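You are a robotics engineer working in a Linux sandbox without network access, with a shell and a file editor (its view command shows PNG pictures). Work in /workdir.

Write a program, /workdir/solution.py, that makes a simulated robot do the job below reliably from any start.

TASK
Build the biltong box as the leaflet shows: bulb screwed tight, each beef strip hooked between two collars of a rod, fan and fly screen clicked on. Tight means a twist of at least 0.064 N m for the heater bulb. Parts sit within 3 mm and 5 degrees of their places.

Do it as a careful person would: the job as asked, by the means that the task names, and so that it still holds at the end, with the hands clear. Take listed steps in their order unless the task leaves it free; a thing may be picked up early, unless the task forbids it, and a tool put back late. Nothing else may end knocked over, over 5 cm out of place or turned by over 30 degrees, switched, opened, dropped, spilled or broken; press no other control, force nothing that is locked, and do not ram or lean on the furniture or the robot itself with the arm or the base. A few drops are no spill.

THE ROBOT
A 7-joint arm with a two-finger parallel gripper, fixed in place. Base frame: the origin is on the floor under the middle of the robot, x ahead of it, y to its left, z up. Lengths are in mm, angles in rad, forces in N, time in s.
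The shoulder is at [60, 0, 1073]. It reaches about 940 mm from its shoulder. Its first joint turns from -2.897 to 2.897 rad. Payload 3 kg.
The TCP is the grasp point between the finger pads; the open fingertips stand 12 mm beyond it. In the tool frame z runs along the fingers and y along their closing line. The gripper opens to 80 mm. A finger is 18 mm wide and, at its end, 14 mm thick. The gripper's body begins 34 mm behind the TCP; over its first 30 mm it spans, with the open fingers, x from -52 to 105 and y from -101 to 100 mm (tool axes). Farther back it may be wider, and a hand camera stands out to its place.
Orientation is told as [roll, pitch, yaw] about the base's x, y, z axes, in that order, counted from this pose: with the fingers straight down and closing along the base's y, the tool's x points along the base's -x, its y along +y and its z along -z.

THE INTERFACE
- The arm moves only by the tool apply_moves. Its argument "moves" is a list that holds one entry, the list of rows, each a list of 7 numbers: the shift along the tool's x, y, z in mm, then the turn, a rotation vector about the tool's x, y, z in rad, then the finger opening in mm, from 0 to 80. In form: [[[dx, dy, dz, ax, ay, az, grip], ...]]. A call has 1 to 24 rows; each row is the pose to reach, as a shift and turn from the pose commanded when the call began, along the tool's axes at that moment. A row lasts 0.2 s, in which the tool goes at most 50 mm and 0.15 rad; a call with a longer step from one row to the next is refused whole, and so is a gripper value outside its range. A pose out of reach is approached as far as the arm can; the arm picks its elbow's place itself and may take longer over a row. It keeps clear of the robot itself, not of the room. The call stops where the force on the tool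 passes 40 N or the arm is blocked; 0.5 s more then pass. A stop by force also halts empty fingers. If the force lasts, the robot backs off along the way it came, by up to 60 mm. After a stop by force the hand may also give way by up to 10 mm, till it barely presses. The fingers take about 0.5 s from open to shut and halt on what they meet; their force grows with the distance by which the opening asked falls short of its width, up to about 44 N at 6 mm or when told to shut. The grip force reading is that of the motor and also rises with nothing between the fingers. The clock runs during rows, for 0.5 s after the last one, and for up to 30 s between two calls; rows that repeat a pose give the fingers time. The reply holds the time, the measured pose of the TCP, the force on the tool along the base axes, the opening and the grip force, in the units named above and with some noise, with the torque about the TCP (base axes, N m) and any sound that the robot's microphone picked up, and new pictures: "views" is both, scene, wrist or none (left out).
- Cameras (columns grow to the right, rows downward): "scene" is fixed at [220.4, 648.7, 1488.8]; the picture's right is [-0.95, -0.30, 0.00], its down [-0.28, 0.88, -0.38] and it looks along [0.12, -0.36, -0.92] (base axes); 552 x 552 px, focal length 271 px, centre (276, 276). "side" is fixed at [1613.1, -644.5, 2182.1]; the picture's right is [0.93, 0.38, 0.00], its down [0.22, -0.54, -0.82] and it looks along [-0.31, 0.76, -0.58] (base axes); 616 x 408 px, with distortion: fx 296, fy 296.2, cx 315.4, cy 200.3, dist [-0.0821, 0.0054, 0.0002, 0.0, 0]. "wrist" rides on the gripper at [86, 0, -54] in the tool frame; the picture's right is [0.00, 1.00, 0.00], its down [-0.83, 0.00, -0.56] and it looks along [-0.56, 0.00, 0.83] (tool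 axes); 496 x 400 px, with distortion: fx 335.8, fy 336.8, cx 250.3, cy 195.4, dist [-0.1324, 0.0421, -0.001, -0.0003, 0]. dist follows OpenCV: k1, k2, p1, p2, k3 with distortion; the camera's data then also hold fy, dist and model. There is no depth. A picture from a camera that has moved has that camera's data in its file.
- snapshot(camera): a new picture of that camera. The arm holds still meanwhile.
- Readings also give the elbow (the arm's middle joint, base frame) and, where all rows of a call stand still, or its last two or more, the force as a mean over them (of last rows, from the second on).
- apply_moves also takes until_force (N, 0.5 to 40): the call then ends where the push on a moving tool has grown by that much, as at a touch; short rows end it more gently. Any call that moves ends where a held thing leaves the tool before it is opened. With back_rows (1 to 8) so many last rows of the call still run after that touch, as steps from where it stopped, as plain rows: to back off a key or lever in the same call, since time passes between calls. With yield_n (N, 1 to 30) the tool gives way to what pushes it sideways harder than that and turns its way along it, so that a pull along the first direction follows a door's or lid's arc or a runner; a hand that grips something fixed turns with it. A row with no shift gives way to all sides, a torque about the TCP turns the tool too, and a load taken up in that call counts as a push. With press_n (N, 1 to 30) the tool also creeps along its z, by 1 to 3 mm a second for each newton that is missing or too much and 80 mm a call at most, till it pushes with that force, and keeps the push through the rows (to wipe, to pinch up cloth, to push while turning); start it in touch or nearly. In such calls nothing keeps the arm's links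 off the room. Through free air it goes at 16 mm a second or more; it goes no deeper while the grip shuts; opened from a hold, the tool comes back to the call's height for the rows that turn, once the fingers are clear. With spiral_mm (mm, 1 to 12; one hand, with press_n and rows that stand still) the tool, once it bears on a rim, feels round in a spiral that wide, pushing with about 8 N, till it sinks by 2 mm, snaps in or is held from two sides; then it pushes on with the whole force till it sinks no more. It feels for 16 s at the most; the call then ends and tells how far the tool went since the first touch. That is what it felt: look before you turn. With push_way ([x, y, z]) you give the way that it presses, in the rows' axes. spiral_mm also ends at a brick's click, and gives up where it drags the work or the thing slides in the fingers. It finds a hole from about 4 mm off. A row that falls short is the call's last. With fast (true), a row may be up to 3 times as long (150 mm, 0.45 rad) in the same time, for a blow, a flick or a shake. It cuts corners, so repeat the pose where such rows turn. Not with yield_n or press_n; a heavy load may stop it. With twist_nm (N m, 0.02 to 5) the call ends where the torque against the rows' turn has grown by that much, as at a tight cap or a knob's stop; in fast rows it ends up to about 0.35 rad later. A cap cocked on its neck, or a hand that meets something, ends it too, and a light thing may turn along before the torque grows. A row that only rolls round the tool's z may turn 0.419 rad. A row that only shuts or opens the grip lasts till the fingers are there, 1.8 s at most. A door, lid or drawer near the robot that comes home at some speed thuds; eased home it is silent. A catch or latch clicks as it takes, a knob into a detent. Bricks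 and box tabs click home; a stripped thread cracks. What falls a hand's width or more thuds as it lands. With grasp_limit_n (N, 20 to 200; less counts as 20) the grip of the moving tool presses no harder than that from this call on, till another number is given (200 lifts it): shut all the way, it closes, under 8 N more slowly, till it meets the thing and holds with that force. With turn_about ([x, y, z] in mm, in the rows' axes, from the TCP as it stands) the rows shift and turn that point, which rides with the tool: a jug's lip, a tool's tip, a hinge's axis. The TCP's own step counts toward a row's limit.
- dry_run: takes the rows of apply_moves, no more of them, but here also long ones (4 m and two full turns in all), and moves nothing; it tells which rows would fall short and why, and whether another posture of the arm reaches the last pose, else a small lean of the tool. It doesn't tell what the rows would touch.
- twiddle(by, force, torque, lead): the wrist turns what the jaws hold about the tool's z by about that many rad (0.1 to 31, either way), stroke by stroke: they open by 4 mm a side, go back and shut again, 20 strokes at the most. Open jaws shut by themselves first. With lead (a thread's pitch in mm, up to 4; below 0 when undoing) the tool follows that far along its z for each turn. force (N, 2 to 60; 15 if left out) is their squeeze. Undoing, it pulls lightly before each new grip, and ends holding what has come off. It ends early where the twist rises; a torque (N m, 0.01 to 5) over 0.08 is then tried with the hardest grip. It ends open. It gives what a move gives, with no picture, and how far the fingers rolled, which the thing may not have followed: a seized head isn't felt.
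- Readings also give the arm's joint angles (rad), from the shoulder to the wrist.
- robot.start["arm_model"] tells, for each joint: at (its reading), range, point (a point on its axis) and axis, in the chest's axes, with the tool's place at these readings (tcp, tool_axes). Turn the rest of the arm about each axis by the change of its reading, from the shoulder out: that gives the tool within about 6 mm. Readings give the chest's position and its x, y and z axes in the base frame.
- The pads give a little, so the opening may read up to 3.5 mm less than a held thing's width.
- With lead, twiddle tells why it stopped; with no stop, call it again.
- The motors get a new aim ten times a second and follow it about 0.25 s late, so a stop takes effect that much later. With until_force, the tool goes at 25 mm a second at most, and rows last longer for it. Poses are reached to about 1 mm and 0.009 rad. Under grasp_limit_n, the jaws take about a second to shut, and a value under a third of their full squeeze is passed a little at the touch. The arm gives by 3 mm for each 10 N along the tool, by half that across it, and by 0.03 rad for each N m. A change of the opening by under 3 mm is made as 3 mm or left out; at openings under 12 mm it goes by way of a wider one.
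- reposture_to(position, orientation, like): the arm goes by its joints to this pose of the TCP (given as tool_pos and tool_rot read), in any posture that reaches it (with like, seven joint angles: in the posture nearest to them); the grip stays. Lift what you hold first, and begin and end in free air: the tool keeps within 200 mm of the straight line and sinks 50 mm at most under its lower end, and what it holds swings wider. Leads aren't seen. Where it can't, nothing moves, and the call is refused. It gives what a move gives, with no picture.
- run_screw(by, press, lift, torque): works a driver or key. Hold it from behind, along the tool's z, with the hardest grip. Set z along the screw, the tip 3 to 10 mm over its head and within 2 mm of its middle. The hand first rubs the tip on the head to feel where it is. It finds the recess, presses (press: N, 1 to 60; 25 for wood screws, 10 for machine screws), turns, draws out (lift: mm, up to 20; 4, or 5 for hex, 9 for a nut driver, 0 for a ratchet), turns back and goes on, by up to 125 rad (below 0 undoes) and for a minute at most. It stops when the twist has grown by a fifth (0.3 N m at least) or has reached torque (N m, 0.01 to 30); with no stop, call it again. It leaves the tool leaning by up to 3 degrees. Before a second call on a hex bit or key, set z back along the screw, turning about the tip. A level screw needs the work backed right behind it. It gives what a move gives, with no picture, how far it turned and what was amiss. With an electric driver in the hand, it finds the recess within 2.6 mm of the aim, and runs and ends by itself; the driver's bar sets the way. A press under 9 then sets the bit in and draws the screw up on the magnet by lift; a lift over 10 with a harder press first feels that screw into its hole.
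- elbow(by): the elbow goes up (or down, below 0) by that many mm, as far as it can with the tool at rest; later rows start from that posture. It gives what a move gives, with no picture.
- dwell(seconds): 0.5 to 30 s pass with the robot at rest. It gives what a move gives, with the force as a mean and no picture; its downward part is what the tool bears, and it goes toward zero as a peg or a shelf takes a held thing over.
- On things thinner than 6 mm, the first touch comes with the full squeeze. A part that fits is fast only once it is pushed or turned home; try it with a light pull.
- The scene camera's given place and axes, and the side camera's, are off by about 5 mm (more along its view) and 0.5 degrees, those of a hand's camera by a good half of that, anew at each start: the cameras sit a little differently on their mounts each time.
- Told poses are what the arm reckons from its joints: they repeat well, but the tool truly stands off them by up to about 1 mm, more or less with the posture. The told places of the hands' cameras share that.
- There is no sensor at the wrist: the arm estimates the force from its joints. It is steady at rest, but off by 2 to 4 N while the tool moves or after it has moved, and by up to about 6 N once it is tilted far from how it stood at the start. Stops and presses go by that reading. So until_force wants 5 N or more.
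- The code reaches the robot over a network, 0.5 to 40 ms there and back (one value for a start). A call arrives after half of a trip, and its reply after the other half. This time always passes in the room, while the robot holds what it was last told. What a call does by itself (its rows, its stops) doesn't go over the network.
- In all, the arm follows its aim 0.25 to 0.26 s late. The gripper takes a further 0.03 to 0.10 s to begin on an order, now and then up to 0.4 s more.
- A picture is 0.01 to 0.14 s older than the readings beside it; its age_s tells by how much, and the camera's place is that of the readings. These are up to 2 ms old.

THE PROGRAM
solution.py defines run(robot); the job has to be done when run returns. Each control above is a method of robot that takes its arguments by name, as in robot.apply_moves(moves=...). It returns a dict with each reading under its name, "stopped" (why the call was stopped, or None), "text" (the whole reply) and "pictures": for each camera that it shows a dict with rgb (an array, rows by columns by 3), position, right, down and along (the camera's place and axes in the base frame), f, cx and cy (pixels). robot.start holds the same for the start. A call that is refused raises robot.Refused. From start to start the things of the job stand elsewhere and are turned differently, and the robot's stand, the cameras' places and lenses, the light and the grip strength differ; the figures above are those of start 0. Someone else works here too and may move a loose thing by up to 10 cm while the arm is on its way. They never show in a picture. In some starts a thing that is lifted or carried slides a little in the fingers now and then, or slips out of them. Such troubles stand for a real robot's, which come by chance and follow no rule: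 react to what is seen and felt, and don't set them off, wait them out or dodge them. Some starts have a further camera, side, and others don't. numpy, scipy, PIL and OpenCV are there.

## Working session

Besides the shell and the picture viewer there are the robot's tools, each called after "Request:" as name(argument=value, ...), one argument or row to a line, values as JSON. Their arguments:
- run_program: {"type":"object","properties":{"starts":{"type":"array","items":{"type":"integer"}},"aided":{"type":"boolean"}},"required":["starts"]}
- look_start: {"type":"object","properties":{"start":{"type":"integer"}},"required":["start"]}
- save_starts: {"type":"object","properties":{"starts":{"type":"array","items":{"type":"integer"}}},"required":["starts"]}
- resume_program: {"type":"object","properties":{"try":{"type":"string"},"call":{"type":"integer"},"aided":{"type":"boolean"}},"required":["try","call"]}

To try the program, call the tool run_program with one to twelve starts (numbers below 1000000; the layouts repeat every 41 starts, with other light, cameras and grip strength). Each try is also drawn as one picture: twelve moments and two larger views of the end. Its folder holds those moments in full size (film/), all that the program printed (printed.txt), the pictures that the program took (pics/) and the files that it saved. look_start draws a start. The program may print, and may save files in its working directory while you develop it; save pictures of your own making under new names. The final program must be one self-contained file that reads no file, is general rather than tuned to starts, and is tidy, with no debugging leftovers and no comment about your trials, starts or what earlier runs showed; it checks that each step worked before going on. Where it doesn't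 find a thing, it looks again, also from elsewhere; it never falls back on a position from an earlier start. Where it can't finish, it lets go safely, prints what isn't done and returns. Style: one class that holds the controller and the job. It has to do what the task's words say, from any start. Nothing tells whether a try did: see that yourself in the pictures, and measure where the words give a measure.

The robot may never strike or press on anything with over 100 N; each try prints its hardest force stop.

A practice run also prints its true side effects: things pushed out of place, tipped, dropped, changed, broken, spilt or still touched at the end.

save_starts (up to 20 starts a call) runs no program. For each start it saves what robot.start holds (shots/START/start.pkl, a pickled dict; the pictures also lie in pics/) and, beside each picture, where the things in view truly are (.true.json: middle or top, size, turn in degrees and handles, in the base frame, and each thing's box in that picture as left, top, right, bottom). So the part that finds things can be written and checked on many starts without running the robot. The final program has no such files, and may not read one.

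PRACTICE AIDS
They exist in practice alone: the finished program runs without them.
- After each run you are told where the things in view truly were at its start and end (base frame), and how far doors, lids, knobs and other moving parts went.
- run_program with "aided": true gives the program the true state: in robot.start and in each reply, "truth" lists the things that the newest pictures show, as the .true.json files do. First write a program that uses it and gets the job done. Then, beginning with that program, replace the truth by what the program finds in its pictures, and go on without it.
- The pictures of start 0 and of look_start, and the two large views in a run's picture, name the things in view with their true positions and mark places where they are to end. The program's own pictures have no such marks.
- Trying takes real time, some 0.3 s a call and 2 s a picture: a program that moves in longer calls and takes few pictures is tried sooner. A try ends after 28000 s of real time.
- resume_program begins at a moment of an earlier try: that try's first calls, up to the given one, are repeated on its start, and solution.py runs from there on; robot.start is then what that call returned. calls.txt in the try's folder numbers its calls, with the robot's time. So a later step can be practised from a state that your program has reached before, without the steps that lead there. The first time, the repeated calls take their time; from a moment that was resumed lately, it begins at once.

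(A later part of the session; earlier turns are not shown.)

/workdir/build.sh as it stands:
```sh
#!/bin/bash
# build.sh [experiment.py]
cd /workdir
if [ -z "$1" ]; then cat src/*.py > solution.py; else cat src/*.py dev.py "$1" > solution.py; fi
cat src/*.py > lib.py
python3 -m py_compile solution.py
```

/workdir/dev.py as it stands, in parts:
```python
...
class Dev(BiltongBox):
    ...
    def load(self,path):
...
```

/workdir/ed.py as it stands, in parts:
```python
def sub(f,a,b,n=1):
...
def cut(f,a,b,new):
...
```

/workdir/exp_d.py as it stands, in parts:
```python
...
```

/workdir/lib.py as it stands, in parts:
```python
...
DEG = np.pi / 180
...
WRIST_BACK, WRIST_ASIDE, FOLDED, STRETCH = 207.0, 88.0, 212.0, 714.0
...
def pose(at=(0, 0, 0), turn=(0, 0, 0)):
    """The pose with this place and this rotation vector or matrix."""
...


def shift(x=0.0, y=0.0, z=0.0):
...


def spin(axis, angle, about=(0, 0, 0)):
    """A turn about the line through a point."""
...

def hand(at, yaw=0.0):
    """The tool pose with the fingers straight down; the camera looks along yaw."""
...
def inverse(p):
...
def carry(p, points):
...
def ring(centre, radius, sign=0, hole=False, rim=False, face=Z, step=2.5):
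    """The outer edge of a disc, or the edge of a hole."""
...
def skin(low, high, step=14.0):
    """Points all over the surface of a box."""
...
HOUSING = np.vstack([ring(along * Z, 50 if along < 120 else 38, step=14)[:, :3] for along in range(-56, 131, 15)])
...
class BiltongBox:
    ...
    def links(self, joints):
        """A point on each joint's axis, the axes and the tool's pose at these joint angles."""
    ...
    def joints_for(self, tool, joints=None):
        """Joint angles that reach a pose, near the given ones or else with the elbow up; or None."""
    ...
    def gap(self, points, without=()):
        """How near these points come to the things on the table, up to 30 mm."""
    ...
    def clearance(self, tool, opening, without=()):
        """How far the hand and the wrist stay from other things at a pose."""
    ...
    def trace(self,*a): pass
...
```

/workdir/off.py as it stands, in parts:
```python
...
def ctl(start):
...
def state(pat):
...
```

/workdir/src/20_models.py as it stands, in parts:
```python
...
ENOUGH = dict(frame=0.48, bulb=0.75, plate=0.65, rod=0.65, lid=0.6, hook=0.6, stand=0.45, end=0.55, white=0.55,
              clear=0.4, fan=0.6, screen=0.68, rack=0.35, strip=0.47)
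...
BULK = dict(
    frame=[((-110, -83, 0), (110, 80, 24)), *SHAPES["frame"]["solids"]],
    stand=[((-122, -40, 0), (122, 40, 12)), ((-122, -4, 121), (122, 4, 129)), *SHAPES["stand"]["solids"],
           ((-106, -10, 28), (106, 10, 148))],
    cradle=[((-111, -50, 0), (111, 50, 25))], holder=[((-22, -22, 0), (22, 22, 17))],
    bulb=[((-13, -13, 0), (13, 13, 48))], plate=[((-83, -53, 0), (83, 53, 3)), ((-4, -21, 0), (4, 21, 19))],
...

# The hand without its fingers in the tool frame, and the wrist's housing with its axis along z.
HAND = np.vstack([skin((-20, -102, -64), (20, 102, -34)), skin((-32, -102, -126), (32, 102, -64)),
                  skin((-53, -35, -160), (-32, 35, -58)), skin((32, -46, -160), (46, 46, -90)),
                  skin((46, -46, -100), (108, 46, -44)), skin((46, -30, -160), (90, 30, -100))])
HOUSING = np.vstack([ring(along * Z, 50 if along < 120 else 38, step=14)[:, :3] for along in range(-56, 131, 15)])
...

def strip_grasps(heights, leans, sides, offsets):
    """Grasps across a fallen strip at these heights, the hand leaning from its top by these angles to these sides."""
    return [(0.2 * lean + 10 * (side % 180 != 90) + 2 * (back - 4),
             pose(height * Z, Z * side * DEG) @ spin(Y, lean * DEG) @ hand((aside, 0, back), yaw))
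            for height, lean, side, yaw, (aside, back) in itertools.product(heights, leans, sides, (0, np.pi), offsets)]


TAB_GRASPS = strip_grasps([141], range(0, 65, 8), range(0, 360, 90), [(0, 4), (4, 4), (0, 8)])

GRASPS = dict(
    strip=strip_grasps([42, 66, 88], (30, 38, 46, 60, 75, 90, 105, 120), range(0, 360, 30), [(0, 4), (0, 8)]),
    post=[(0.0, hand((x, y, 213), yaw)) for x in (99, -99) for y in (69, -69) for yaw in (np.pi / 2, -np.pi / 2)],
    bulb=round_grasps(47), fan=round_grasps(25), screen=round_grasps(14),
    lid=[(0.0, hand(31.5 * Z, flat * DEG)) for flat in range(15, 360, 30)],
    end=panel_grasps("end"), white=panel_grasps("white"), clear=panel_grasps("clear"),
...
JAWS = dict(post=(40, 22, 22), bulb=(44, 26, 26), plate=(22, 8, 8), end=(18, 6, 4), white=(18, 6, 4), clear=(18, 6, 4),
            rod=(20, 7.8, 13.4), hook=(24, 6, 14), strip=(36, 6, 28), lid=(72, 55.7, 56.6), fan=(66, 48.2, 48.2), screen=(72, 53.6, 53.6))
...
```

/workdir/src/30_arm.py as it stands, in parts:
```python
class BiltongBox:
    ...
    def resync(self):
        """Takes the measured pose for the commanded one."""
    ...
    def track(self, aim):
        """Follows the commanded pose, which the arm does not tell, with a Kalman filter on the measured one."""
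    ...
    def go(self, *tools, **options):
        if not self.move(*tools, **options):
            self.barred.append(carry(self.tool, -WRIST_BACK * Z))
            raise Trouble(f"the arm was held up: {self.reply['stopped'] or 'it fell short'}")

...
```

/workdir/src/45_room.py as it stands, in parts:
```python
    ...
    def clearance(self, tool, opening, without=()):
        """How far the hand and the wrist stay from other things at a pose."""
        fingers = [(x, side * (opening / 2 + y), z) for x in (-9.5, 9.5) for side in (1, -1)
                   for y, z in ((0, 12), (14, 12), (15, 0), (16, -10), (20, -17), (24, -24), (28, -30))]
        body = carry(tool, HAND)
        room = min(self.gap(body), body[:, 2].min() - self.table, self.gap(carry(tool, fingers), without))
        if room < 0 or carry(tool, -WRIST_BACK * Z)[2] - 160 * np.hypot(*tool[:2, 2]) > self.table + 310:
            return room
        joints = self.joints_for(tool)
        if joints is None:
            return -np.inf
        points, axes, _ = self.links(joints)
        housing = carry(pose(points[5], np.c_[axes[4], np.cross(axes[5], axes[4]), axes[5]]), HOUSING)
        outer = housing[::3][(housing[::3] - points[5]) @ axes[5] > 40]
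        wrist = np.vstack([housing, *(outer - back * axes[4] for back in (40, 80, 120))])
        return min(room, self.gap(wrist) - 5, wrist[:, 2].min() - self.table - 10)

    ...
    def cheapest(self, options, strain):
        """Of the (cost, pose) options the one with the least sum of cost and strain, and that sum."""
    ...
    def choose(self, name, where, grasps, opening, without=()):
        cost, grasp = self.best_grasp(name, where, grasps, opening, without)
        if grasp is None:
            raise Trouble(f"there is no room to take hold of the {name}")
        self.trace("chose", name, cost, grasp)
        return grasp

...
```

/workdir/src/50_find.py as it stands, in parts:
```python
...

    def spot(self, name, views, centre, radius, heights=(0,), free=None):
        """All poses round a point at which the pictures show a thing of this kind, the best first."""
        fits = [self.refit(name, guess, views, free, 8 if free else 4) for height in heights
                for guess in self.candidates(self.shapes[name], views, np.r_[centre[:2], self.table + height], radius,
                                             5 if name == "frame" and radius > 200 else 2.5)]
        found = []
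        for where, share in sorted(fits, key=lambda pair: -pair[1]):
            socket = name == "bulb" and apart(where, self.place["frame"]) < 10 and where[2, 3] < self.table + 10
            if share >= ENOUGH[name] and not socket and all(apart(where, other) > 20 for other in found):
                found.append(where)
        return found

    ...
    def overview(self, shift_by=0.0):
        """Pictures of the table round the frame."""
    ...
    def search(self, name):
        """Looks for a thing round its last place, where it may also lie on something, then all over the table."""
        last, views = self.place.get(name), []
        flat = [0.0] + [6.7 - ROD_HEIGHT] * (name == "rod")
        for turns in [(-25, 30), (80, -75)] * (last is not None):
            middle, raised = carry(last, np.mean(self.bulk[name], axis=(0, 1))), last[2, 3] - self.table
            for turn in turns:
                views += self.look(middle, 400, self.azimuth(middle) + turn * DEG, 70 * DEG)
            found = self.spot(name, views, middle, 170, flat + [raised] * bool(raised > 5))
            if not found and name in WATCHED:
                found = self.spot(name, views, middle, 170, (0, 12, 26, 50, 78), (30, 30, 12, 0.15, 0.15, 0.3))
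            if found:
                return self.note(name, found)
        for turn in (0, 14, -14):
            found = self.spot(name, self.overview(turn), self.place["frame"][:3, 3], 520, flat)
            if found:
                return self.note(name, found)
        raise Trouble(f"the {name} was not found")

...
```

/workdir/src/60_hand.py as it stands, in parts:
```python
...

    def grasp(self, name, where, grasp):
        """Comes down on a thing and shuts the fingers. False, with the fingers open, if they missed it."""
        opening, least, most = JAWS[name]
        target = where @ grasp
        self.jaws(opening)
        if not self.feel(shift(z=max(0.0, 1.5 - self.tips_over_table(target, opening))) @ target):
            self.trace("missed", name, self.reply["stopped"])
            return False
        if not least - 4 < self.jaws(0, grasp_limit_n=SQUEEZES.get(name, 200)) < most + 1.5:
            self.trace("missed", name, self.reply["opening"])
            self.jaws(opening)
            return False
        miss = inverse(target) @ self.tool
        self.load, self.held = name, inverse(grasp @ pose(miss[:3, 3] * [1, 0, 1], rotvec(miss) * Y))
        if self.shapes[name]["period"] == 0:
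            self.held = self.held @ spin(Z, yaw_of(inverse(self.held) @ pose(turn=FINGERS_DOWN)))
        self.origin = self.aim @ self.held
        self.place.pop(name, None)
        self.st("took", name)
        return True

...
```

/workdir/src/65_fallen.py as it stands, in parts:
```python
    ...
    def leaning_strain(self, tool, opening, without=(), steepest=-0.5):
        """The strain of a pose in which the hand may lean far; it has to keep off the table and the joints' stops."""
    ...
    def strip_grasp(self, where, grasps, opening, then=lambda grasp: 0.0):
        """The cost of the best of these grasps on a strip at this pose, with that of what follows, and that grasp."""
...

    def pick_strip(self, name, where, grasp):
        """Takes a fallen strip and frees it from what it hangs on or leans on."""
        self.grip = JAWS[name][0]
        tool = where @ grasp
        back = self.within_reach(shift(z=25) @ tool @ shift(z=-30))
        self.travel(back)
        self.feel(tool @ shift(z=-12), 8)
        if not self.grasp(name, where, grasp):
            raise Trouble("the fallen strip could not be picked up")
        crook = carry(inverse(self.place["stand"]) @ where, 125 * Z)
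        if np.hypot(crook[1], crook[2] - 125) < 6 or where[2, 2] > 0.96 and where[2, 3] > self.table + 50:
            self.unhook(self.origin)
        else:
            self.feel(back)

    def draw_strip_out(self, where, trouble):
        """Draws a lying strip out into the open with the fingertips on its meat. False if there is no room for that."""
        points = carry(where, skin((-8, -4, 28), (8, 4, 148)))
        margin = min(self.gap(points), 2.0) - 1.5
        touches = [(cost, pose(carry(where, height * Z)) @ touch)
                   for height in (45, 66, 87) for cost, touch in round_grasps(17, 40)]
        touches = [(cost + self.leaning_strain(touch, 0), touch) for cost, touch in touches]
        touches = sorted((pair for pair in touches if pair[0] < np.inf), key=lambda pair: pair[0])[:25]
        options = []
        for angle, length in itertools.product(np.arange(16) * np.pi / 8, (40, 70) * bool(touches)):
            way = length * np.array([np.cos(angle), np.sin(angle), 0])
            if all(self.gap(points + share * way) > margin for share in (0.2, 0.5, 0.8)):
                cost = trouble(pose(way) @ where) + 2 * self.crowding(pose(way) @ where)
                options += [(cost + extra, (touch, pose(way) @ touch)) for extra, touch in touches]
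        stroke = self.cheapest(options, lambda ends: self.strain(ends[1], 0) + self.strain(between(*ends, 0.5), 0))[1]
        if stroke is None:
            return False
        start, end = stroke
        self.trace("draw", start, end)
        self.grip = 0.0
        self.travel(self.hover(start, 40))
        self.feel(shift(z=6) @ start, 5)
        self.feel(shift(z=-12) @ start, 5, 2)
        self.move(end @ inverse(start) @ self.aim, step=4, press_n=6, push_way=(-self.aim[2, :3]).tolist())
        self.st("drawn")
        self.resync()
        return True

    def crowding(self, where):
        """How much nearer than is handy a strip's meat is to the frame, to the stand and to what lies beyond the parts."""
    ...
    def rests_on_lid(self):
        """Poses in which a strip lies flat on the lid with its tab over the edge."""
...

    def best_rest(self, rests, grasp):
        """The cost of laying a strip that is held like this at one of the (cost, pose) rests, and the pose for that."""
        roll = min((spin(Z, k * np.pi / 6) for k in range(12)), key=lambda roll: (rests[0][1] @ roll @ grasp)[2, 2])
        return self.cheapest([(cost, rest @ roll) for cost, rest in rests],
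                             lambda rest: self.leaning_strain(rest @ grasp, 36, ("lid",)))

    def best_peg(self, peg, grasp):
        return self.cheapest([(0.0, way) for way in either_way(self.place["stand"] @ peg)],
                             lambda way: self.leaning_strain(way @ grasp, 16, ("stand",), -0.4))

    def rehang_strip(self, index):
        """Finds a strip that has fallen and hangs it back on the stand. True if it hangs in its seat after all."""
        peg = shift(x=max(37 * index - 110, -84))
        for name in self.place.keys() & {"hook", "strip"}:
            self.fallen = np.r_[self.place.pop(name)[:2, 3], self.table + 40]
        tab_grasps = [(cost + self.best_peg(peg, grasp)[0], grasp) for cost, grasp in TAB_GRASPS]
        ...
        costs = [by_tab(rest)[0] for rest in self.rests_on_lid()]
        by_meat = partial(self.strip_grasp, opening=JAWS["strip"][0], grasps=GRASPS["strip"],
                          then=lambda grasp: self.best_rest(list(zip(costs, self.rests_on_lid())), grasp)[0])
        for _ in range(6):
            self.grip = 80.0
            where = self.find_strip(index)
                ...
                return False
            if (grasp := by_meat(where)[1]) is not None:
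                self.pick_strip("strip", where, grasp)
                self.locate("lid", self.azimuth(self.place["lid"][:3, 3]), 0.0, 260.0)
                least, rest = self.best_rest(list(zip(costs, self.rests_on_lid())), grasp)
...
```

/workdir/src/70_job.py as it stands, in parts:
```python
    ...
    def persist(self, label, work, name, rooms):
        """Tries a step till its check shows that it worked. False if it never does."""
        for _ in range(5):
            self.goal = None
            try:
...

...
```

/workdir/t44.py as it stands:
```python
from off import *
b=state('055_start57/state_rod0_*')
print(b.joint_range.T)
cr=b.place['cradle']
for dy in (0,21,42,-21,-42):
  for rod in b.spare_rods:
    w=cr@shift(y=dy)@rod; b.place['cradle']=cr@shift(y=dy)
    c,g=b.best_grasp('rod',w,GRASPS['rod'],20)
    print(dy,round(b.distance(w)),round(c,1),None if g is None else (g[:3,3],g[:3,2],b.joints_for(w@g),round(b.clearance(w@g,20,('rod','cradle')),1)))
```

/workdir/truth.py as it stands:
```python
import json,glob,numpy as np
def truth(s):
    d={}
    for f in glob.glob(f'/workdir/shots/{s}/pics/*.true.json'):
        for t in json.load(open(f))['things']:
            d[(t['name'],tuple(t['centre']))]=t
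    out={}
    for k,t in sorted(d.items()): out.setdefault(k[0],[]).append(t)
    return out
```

View /workdir/v/m.png

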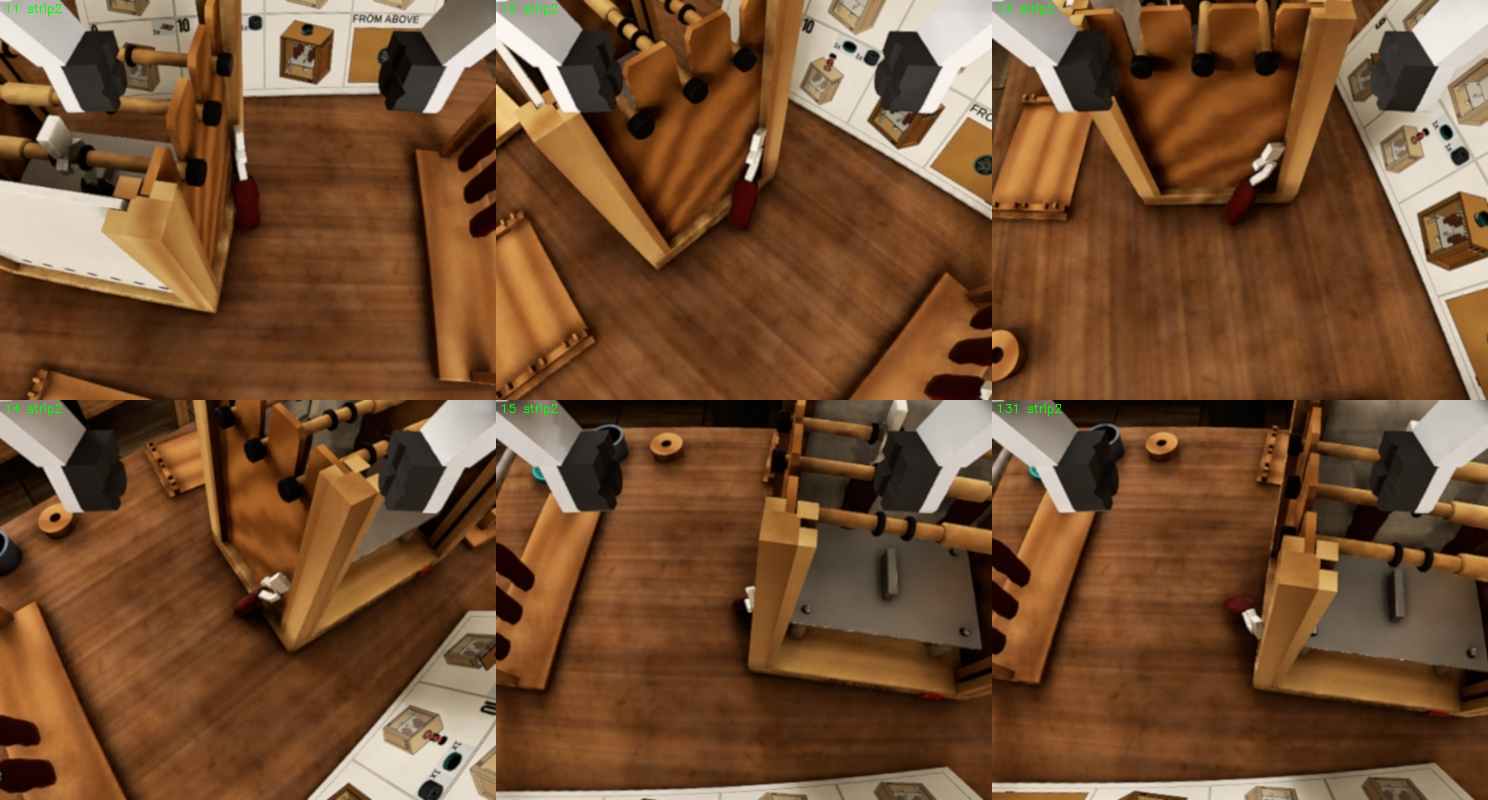

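```bash
cd /workdir && cat > t45.py <<'E'
from off import *
import re
def hits(run,tag):
    b=state(run+'/state_'+tag+'*')
    for l in open('runs/'+run+'/log.txt'):
        if ' HIT ' in l:
            v=re.findall(r'\[([^\]]*)\]',l); q=np.array(eval(v[3]))
            P,A,T=b.links(q); F=inverse(b.place['frame'])
            jm=b.joints_for(T)
            housing = carry(pose(P[5], np.c_[A[4], np.cross(A[5], A[4]), A[5]]), HOUSING)
            outer = housing[::3][(housing[::3] - P[5]) @ A[5] > 40]
            wrist = np.vstack([housing, *(outer - back * A[4] for back in (40, 80, 120))])
            # nearest frame post top corner in link5 coords
            pts=np.vstack([carry(b.place[k],skin(*bx,8)) for k in ('frame','stand') for bx in b.bulk[k]])
            L=carry(inverse(pose(P[5], np.c_[A[4], np.cross(A[5], A[4]), A[5]])),pts)
            d=np.hypot(L[:,1],np.maximum(np.maximum(L[:,2]-90,-L[:,2]),0)); d=np.hypot(d,np.maximum(L[:,0],0))
            Lt=carry(inverse(T),pts); dt=np.hypot(np.hypot(Lt[:,0],Lt[:,1]),np.maximum(np.maximum(Lt[:,2]+160,-262-Lt[:,2]),0))
            print(v[0],q,'gap',round(b.gap(wrist),1),'model',jm,round(b.clearance(T,0),1),'L5',L[d.argmin()],'tool',Lt[dt.argmin()])
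hits('055_start54','rod2'); hits('055_start57','rod1')
E
python3 t45.py; python3 - <<'E'
import re
exec(open('/workdir/t45.py').read().split("hits('055")[0])
import io,contextlib
f=io.StringIO()
with contextlib.redirect_stdout(f): hits('055_start56','rod2')
print('\n'.join(f.getvalue().split('\n')[:3]))
E
```

```text
665 p133 [-0.08  0.5  -0.27  2.25  0.02  0.33  1.07] gap -2.6 model [-0.29  0.48 -0.09  2.25 -0.23  0.34  1.25] 11.6 L5 [ 27.27 -20.26 116.79] tool [-71.17 -30.67 -82.57]
666 p133 [-0.09  0.5  -0.26  2.25  0.02  0.32  1.07] gap -4.5 model [-0.29  0.49 -0.09  2.25 -0.23  0.33  1.25] 10.8 L5 [ 25.52 -21.11 117.21] tool [-70.5  -30.89 -83.74]
667 p133 [-0.08  0.5  -0.26  2.26  0.02  0.31  1.07] gap -2.5 model [-0.29  0.49 -0.09  2.25 -0.23  0.32  1.25] 11.2 L5 [ 24.33 -25.01 116.36] tool [-72.79 -28.6  -85.83]
703 p143 [ 0.05  0.48 -0.38  2.26  0.13  0.38  0.98] gap 1.3 model [-0.29  0.44 -0.08  2.25 -0.23  0.38  1.24] 13.9 L5 [ 39.56  -3.22 110.71] tool [-71.5  -31.91 -66.86]
704 p143 [ 0.16  0.07 -0.52  2.21 -0.12  0.81  1.12] gap 30.0 model [-0.34  0.06 -0.01  2.21 -0.16  0.82  1.15] 30.0 L5 [170.11 146.54 142.2 ] tool [152.05  24.76  16.92]
1208 p271 [-0.85  0.79  0.39  2.13 -0.93 -0.08 -3.06] gap -4.2 model [-0.78  0.76  0.39  2.2  -0.4  -0.12 -3.53] -5.8 L5 [ 12.58  16.45 -48.53] tool [ -42.99   84.06 -167.22]
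443 p76 [ 1.2   0.4  -0.44  2.54  2.19  0.14 -0.41] gap 9.3 model [ 0.3   0.39  0.24  2.85  0.11 -0.4   1.34] -3.1 L5 [ 53.21  26.59 102.85] tool [  57.04  124.68 -114.13]
452 p77 [ 1.31  0.41 -0.53  2.55  2.13  0.17 -3.46] gap 9.2 model [ 0.32  0.38  0.22  2.84  0.11 -0.39 -1.78] -0.8 L5 [51.69 29.81 99.62] tool [ -50.51 -127.28 -119.21]
461 p78 [ 1.16  0.4  -0.41  2.52  2.2   0.13 -0.44] gap 10.7 model [ 0.3   0.39  0.24  2.84  0.12 -0.4   1.33] -1.0 L5 [55.09 25.   97.37] tool [  46.76  125.85 -119.2 ]
517 p86 [ 0.68  0.48 -0.27  2.07 -1.45  0.93 -0.68] gap 30.0 model [ 0.66  0.47 -0.25  2.07 -1.46  0.94 -0.68] 4.4 L5 [ 84.96 -91.05  24.81] tool [ -42.37   -2.46 -229.37]
518 p86 [ 0.69  0.47 -0.27  2.07 -1.44  0.95 -0.68] gap 30.0 model [ 0.66  0.47 -0.24  2.07 -1.45  0.96 -0.67] 6.2 L5 [ 87.01 -88.36  25.07] tool [ -42.28   -1.88 -228.31]
519 p86 [ 0.69  0.47 -0.27  2.07 -1.45  0.95 -0.66] gap 30.0 model [ 0.66  0.47 -0.24  2.07 -1.45  0.96 -0.66] 5.5 L5 [ 85.78 -88.25  25.33] tool [ -41.67   -0.43 -228.57]
```

```bash
cd /workdir && grep -n "bulb" runs/055_start57/log.txt | head -24 | cut -c1-120; python3 mont.py 055_start57 7,8,9,10,11,12 1 3; python3 -c "
from truth import truth
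t=truth(16)
print({k:v['centre'] for k,v in t.items()} if isinstance(t,dict) else t)" 2>&1 | cut -c1-900
```

```text
12:[44 p12] bulb 0.67 [474.28 103.89 740.  ] yaw 0.00 z [0.0, 0.0, 1.0]
13:[44 p12] bulb 0.66 [461.93 357.39 740.  ] yaw 0.00 z [0.0, 0.0, 1.0]
36:[65 p17] bulb 0.7 [474.46 103.72 740.  ] yaw 0.00 z [0.0, 0.0, 1.0]
40:[86 p22] bulb 0.72 [474.16 103.86 740.  ] yaw 0.00 z [0.0, 0.0, 1.0]
44:[107 p27] bulb 0.71 [474.99 104.83 740.  ] yaw 0.00 z [0.0, 0.0, 1.0]
45:[107 p27] bulb 0.79 [462.01 358.   740.  ] yaw 0.00 z [0.0, 0.0, 1.0]
46:[107 p27] TROUBLE finding the parts the bulb was not found
59:[154 p40] bulb 0.76 [474.63 104.78 740.  ] yaw 0.00 z [0.0, 0.0, 1.0]
60:[154 p40] bulb 0.68 [461.89 357.58 740.  ] yaw 0.00 z [0.0, 0.0, 1.0]
85:[154 p40] chose bulb 0.15 [ 0.  0. 47.] yaw -160.00 z [0.0, 0.0, -1.0]
87:[159 p41] bulb 0.97 [474.81 104.09 740.  ] yaw 0.00 z [0.0, 0.0, 1.0]
88:[162 p41] took bulb z 47.5 F [0.  0.7 0.6] T [0.03 0.02 0.03] op 23.8 17.7 q3 0.01  
89:[166 p42] held bulb 0.24 0.57 0.22 1.04
91:[170 p43] held bulb 0.58 0.62 -0.19 0.39
92:[174 p44] held bulb 0.78 0.76 -0.37 0.85
94:[180 p45] sits bulb 0.9 [-0.39  0.16 -0.23] yaw 0.06 z [-0.0034, -0.0012, 1.0]
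95:[180 p45] DUMP bulb
126:[250 p47] sits bulb 0.97 [-1.1  -0.42  0.08] yaw -0.00 z [-0.0032, -0.0026, 1.0]
Traceback (most recent call last):
  File "<string>", line 4, in <module>
    print({k:v['centre'] for k,v in t.items()} if isinstance(t,dict) else t)
             ~^^^^^^^^^^
TypeError: list indices must be integers or slices, not str
```

View /workdir/v/m.png

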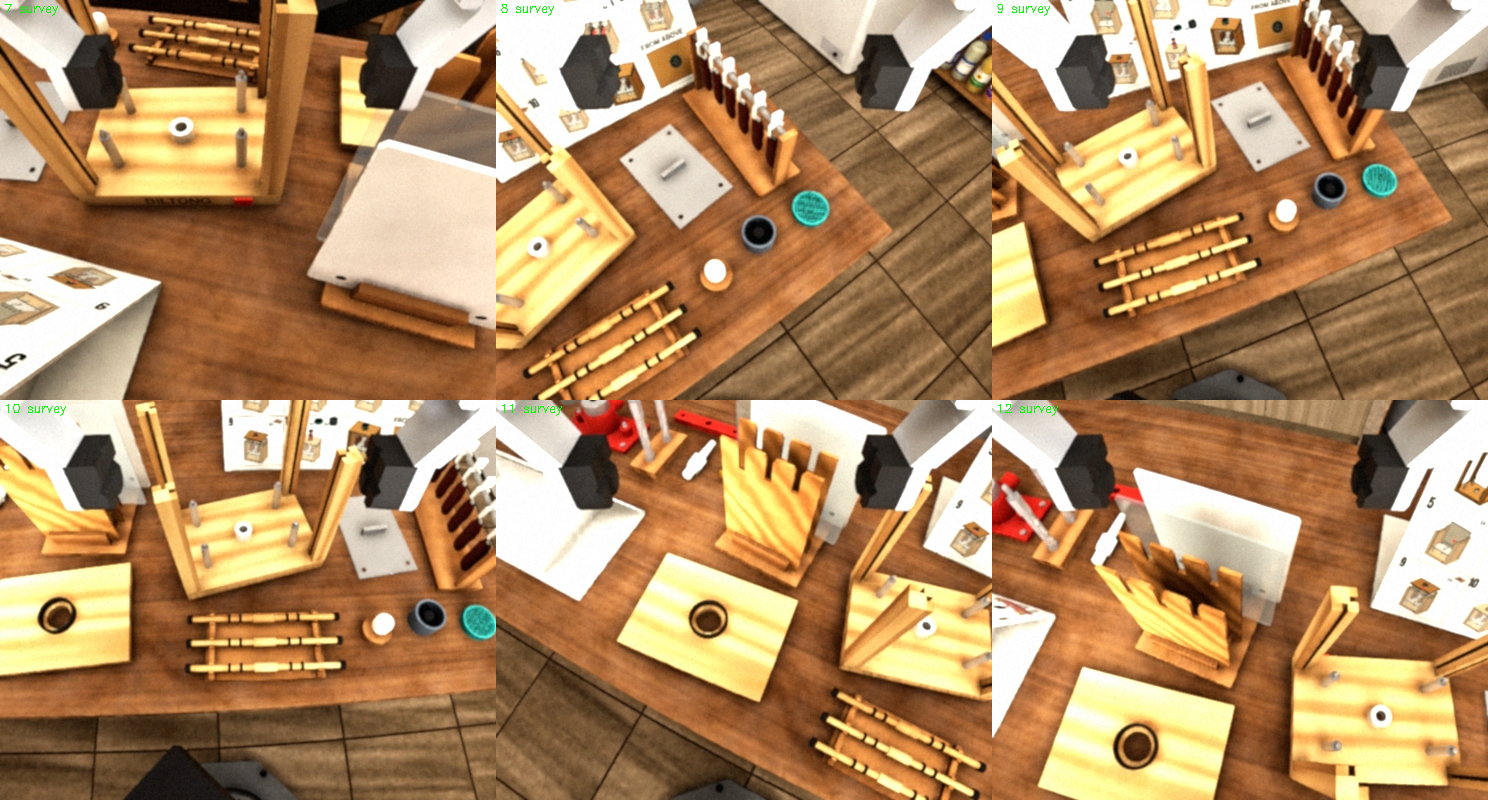

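```bash
cd /workdir && python3 - <<'E'
from ed import *
# wrist body
sub('20_models.py','''# The hand without its fingers in the tool frame, and the wrist's housing with its axis along z.''','''# The hand and its neck, without the fingers, in the tool frame, and the wrist's housing with its axis along z.''')
sub('20_models.py','''skin((46, -46, -100), (108, 46, -44)), skin((46, -30, -160), (90, 30, -100))])''','''skin((46, -46, -100), (108, 46, -44)), skin((46, -30, -160), (90, 30, -100)),
                  *(ring(-back * Z, 46, step=14)[:, :3] for back in range(175, 266, 15))])''')
sub('45_room.py','''        return min(room, self.gap(wrist) - 5, wrist[:, 2].min() - self.table - 10)''','''        flipping = max(2.0, 20 - 100 * max(-0.25 - joints[5], abs(joints[4]) - 1.9))
        return min(room, 0.8 * (self.gap(wrist) - 5), wrist[:, 2].min() - self.table - 10, flipping)''')
sub('45_room.py','''"""How far the hand and the wrist stay from other things at a pose."""''','''"""How far the hand and the wrist stay from other things at a pose; little where the wrist may flip over."""''')
# barred
sub('30_arm.py','''                self.resync()
                return False
            self.track(batch[-1])''','''                self.resync()
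                self.barred.append(carry(self.tool, -WRIST_BACK * Z))
                return False
            self.track(batch[-1])''')
sub('30_arm.py','''            self.barred.append(carry(self.tool, -WRIST_BACK * Z))
            raise Trouble''','''            raise Trouble''')
sub('70_job.py','''        """Tries a step till its check shows that it worked. False if it never does."""
''','''        """Tries a step till its check shows that it worked. False if it never does."""
        self.barred = []
''')
# search leeway
sub('50_find.py','''    def spot(self, name, views, centre, radius, heights=(0,), free=None):''','''    def spot(self, name, views, centre, radius, heights=(0,), free=None, leeway=0.0):''')
sub('50_find.py','''            if share >= ENOUGH[name] and not socket''','''            if share >= ENOUGH[name] - leeway and not socket''')
sub('50_find.py','''        for turn in (0, 14, -14):
            found = self.spot(name, self.overview(turn), self.place["frame"][:3, 3], 520, flat)''','''        for turn, leeway in ((0, 0.04), (14, 0.09), (-14, 0.14)):
            found = self.spot(name, self.overview(turn), self.place["frame"][:3, 3], 520, flat, leeway=leeway)''')
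# oblique
sub('20_models.py','''def strip_grasps(heights, leans, sides, offsets):
    """Grasps across a fallen strip at these heights, the hand leaning from its top by these angles to these sides."""
    return [(0.2 * lean + 10 * (side % 180 != 90) + 2 * (back - 4),
             pose(height * Z, Z * side * DEG) @ spin(Y, lean * DEG) @ hand((aside, 0, back), yaw))
            for height, lean, side, yaw, (aside, back) in itertools.product(heights, leans, sides, (0, np.pi), offsets)]


TAB_GRASPS = strip_grasps([141], range(0, 65, 8), range(0, 360, 90), [(0, 4), (4, 4), (0, 8)])
''','''def strip_grasps(height, leans, sides, offsets):
    """Grasps across a fallen strip at this height, the hand leaning from its top by these angles to these sides."""
    return [(0.2 * lean + 10 * (side % 180 != 90) + 2 * (back - 4),
             pose(height * Z, Z * side * DEG) @ spin(Y, lean * DEG) @ hand((aside, 0, back), yaw))
            for lean, side, yaw, (aside, back) in itertools.product(leans, sides, (0, np.pi), offsets)]


TAB_GRASPS = strip_grasps(141, range(0, 65, 8), range(0, 360, 90), [(0, 4), (4, 4), (0, 8)])
MEAT_GRASPS = {height: strip_grasps(height, (30, 38, 46, 60, 75, 90, 105, 120), range(0, 360, 30), [(0, 4), (0, 8)])
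               for height in (66, 88, 42)}
STRIP_POINTS = skin((-8, -4, 28), (8, 4, 148))
''')
sub('20_models.py','''    strip=strip_grasps([42, 66, 88], (30, 38, 46, 60, 75, 90, 105, 120), range(0, 360, 30), [(0, 4), (0, 8)]),
''','')
sub('60_hand.py','''    def grasp(self, name, where, grasp):
        """Comes down on a thing and shuts the fingers. False, with the fingers open, if they missed it."""
        opening, least, most = JAWS[name]
''','''    def grasp(self, name, where, grasp, wider=0.0):
        """Comes down on a thing and shuts the fingers. False, with the fingers open, if they missed it."""
        opening, least, most = np.add(JAWS[name], (wider, 0, 0))
''')
sub('65_fallen.py','''    def pick_strip(self, name, where, grasp):
        """Takes a fallen strip and frees it from what it hangs on or leans on."""
        self.grip = JAWS[name][0]
''','''    def meat_grasp(self, where, then):
        """The best way to take a strip by its meat, which the fingers may have to turn as they shut.

        Gives its cost, the strip's pose when turned, the grasp, and how much wider the fingers must open for that.
        """
        best, margin = (np.inf, where, None, 0.0), min(self.gap(carry(where, STRIP_POINTS)), 2.0) - 1.5
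        for turn, (height, grasps) in itertools.product((0, 25, -25, 50, -50), MEAT_GRASPS.items()):
            turned, wider = spin(Z, turn * DEG, carry(where, height * Z)) @ where, 0.55 * abs(turn)
            if (turn == 0 or best[0] == np.inf) and self.gap(carry(turned, STRIP_POINTS)) > margin:
                cost, grasp = self.strip_grasp(turned, grasps, JAWS["strip"][0] + wider, then)
                best = min(best, (cost + wider, turned, grasp, wider), key=lambda way: way[0])
        return best

    def pick_strip(self, name, where, grasp, wider=0.0):
        """Takes a fallen strip and frees it from what it hangs on or leans on."""
        self.grip = JAWS[name][0] + wider
''')
sub('65_fallen.py','''        if not self.grasp(name, where, grasp):''','''        if not self.grasp(name, where, grasp, wider):''')
sub('65_fallen.py','''points = carry(where, skin((-8, -4, 28), (8, 4, 148)))''','''points = carry(where, STRIP_POINTS)''')
sub('65_fallen.py','''        by_meat = partial(self.strip_grasp, opening=JAWS["strip"][0], grasps=GRASPS["strip"],
                          then=lambda grasp: self.best_rest(list(zip(costs, self.rests_on_lid())), grasp)[0])
        for _ in range(6):''','''        by_meat = partial(self.meat_grasp, then=lambda grasp: self.best_rest(zip(costs, self.rests_on_lid()), grasp)[0])
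        for _ in range(6):''')
sub('65_fallen.py','''            if (grasp := by_meat(where)[1]) is not None:
                self.pick_strip("strip", where, grasp)
''','''            _, turned, grasp, wider = by_meat(where)
            if grasp is not None:
                self.trace("by meat", _, wider, grasp)
                self.pick_strip("strip", turned, grasp, wider)
''')
sub('65_fallen.py','''self.best_rest(list(zip(costs, self.rests_on_lid())), grasp)''','''self.best_rest(zip(costs, self.rests_on_lid()), grasp)''')
cut('65_fallen.py','    def best_rest','    def best_peg','''    def best_rest(self, rests, grasp):
        """The cost of laying a strip that is held like this at one of the (cost, pose) rests, and the pose for that."""
        level = spin(Y, np.pi / 2)
        roll = min((spin(Z, k * np.pi / 6) for k in range(12)), key=lambda roll: (level @ spin(Z, np.pi / 2) @ roll @ grasp)[2, 2])
        return self.cheapest([(cost, rest @ roll) for cost, rest in rests],
                             lambda rest: self.leaning_strain(rest @ grasp, 36, ("lid",)))

''')
cut('65_fallen.py','        level = spin(Y, np.pi / 2)','        return self.cheapest([(cost, rest @ roll)','''        rolls = [spin(Z, k * np.pi / 6) for k in range(12)]
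        roll = min(rolls, key=lambda roll: (roll @ grasp)[1, 2])
''')
E
./build.sh; cat > t46.py <<'E'
from off import *
import time
C=pickle.load(open('cases.pkl','rb'))
s=state('055_start54/state_rod2*'); s.bulk["stand"] = BULK["stand"][:-1] + [carry(peg, box) for peg in s.pegs[1:] for box in BULK["hook"]]
for at,R in (((474.52,-203.66,749.25),(-0.35,0.94,0.06,-0.09,0.03,-1.,-0.93,-0.35,0.07)),((570.53,-203.21,748.43),(-0.31,0.95,-0.,-0.07,-0.02,-1.,-0.95,-0.31,0.08))):
    R=Rotation.from_matrix(np.reshape(R,(3,3)).T).as_matrix(); C.append(('54',54,0,s.place,s.bulk,pose(at,R)@shift(z=-88)))
for run,n,index,place,bulk,w in C:
    b=ctl(n); b.place=dict(place); b.bulk=bulk; b.place.pop('hook',None)
    print(run, b.rests_on_lid()[0][2,:3])
    peg = shift(x=max(37 * index - 110, -84))
    tab_grasps = [(cost + b.best_peg(peg, grasp)[0], grasp) for cost, grasp in TAB_GRASPS]
    by_tab = partial(b.strip_grasp, grasps=tab_grasps, opening=JAWS["hook"][0])
    costs = [by_tab(rest)[0] for rest in b.rests_on_lid()]
    print('  rests',np.round(costs)); t=time.time()
    c,tw,g,wider=b.meat_grasp(w,lambda grasp: b.best_rest(zip(costs, b.rests_on_lid()), grasp)[0])
    print('   ',round(c,1),wider,None if g is None else (g[:3,3],'tilt',round(np.degrees(np.arccos(-(tw@g)[2,2])))),round(time.time()-t,1))
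E
python3 t46.py; python3 t44.py
```

```text
050_start46 [-0.  1.  0.]
  rests [ inf  inf 122. 141. 210. 210.  inf  92.  inf  inf  inf  inf]
    174.9 0.0 (array([ 4.98, -2.88, 71.56]), 'tilt', 39) 0.5
052_start46 [-0.  1.  0.]
  rests [ inf  inf 164. 167. 218. 210.  inf  92.  inf  inf  inf  inf]
    169.0 0.0 (array([ 4.98, -2.88, 71.56]), 'tilt', 39) 0.4
050_start18 [-0.  1.  0.]
  rests [ inf  inf 215. 231. 259. 263.  inf 181.  inf  inf  inf  inf]
    340.7 0.0 (array([-0.  , -6.93, 92.  ]), 'tilt', 54) 1.0
050_start47 [-0.  1.  0.]
  rests [277.  inf 205. 218. 277. 283.  80.  61.  inf  inf  inf  inf]
    162.6 0.0 (array([ 0.  ,  6.93, 62.  ]), 'tilt', 35) 0.1
050_start47 [-0.  1.  0.]
  rests [277.  inf 205. 218. 277. 283.  inf  61.  inf  inf  inf  inf]
    289.0 13.750000000000002 (array([ 0.  ,  6.93, 84.  ]), 'tilt', 36) 0.2
050_start50 [-0.  1.  0.]
  rests [295. 288.  inf 218. 196. 198.  inf 107.  inf  inf  inf  inf]
    161.1 0.0 (array([-3.  , -1.73, 90.  ]), 'tilt', 28) 0.7
048_start15 [-0.  1.  0.]
  rests [259.  inf 207. 219. 274. 281.  inf 181.  inf  inf  inf  inf]
    336.6 13.750000000000002 (array([ 0.  ,  3.46, 68.  ]), 'tilt', 26) 0.4
54 [-0.  1.  0.]
  rests [300. 295. 156. 174. 218. 226.  inf  90.  inf  inf 133.  inf]
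    inf 0.0 None 0.1
54 [-0.  1.  0.]
  rests [300. 295. 156. 174. 218. 226.  inf  90.  inf  inf 133.  inf]
    inf 0.0 None 0.4
[[-2.86 -1.73 -2.86  0.1  -2.86 -0.58 -3.65]
 [ 2.86  1.73  2.86  3.04  2.86  3.12  2.08]]
0 361 10.0 (array([ 0.  ,  1.04, 22.49]), array([ 0.  , -0.21, -0.98]), array([ 0.7 ,  0.37, -0.06,  2.88, -0.05, -0.32, -1.49]), np.float64(13.0))
0 397 41.8 (array([-42.  ,   1.55,  22.36]), array([ 0.  , -0.31, -0.95]), array([ 0.35,  0.45,  0.19,  2.81,  0.12, -0.43,  1.35]), np.float64(2.4))
21 340 2.3 (array([ 0. ,  0. , 22.6]), array([ 0.,  0., -1.]), array([ 0.64,  0.28,  0.  ,  2.85,  0.  ,  0.01, -1.54]), 20.0)
21 376 16.3 (array([-42.  ,   1.04,  22.49]), array([ 0.  , -0.21, -0.98]), array([ 0.42,  0.38,  0.12,  2.84,  0.1 , -0.28,  1.39]), np.float64(15.0))
42 319 2.3 (array([ 0. ,  0. , 22.6]), array([ 0.,  0., -1.]), array([ 0.65,  0.27,  0.  ,  2.91,  0.  , -0.04, -1.53]), 20.0)
42 355 5.5 (array([ 0.  ,  0.52, 22.57]), array([ 0.  , -0.1 , -0.99]), array([ 0.66,  0.32, -0.02,  2.86, -0.02, -0.14, -1.52]), np.float64(16.0))
-21 382 17.1 (array([-42.  ,   1.04,  22.49]), array([ 0.  , -0.21, -0.98]), array([ 0.43,  0.38,  0.11,  2.82,  0.09, -0.27,  1.4 ]), np.float64(14.2))
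-21 418 inf None
-42 403 52.0 (array([-42.  ,   2.03,  22.17]), array([ 0.21, -0.4 , -0.89]), array([ 0.37,  0.39,  0.2 ,  2.5 ,  2.3 ,  0.22, -0.82]), 2.0)
-42 439 inf None
```

```bash
cd /workdir && ./build.sh exp_d.py && cat > SS <<'E'
#!/bin/bash
./S "$@" | sed -E 's/<[0-9]+ p[0-9]+ NOTE (DROPPED|drop)[^>]*>//g; s/TROUBLE strip . the hook slipped out of the fingers/SLIP/g; s/ E[0-9]+//g; s/HELD\([^)]*\)p[0-9]+ ?//g; s/\.[0-9]+,/,/g' | grep -E "==|<|\.\.\." | cut -c1-${W:-1000}
E
chmod +x SS; sed -i "s/elif w\[0\] in('draw','lay','by'): out.append(w\[0\].upper()+(w\[2\] if w\[0\]=='by'/elif w[0] in('draw','lay','by'): out.append(w[0].upper()+(w[1]+w[2]+('w'+w[3] if w[1]=='meat' else '') if w[0]=='by'/" S
```

```text
(no output)
```

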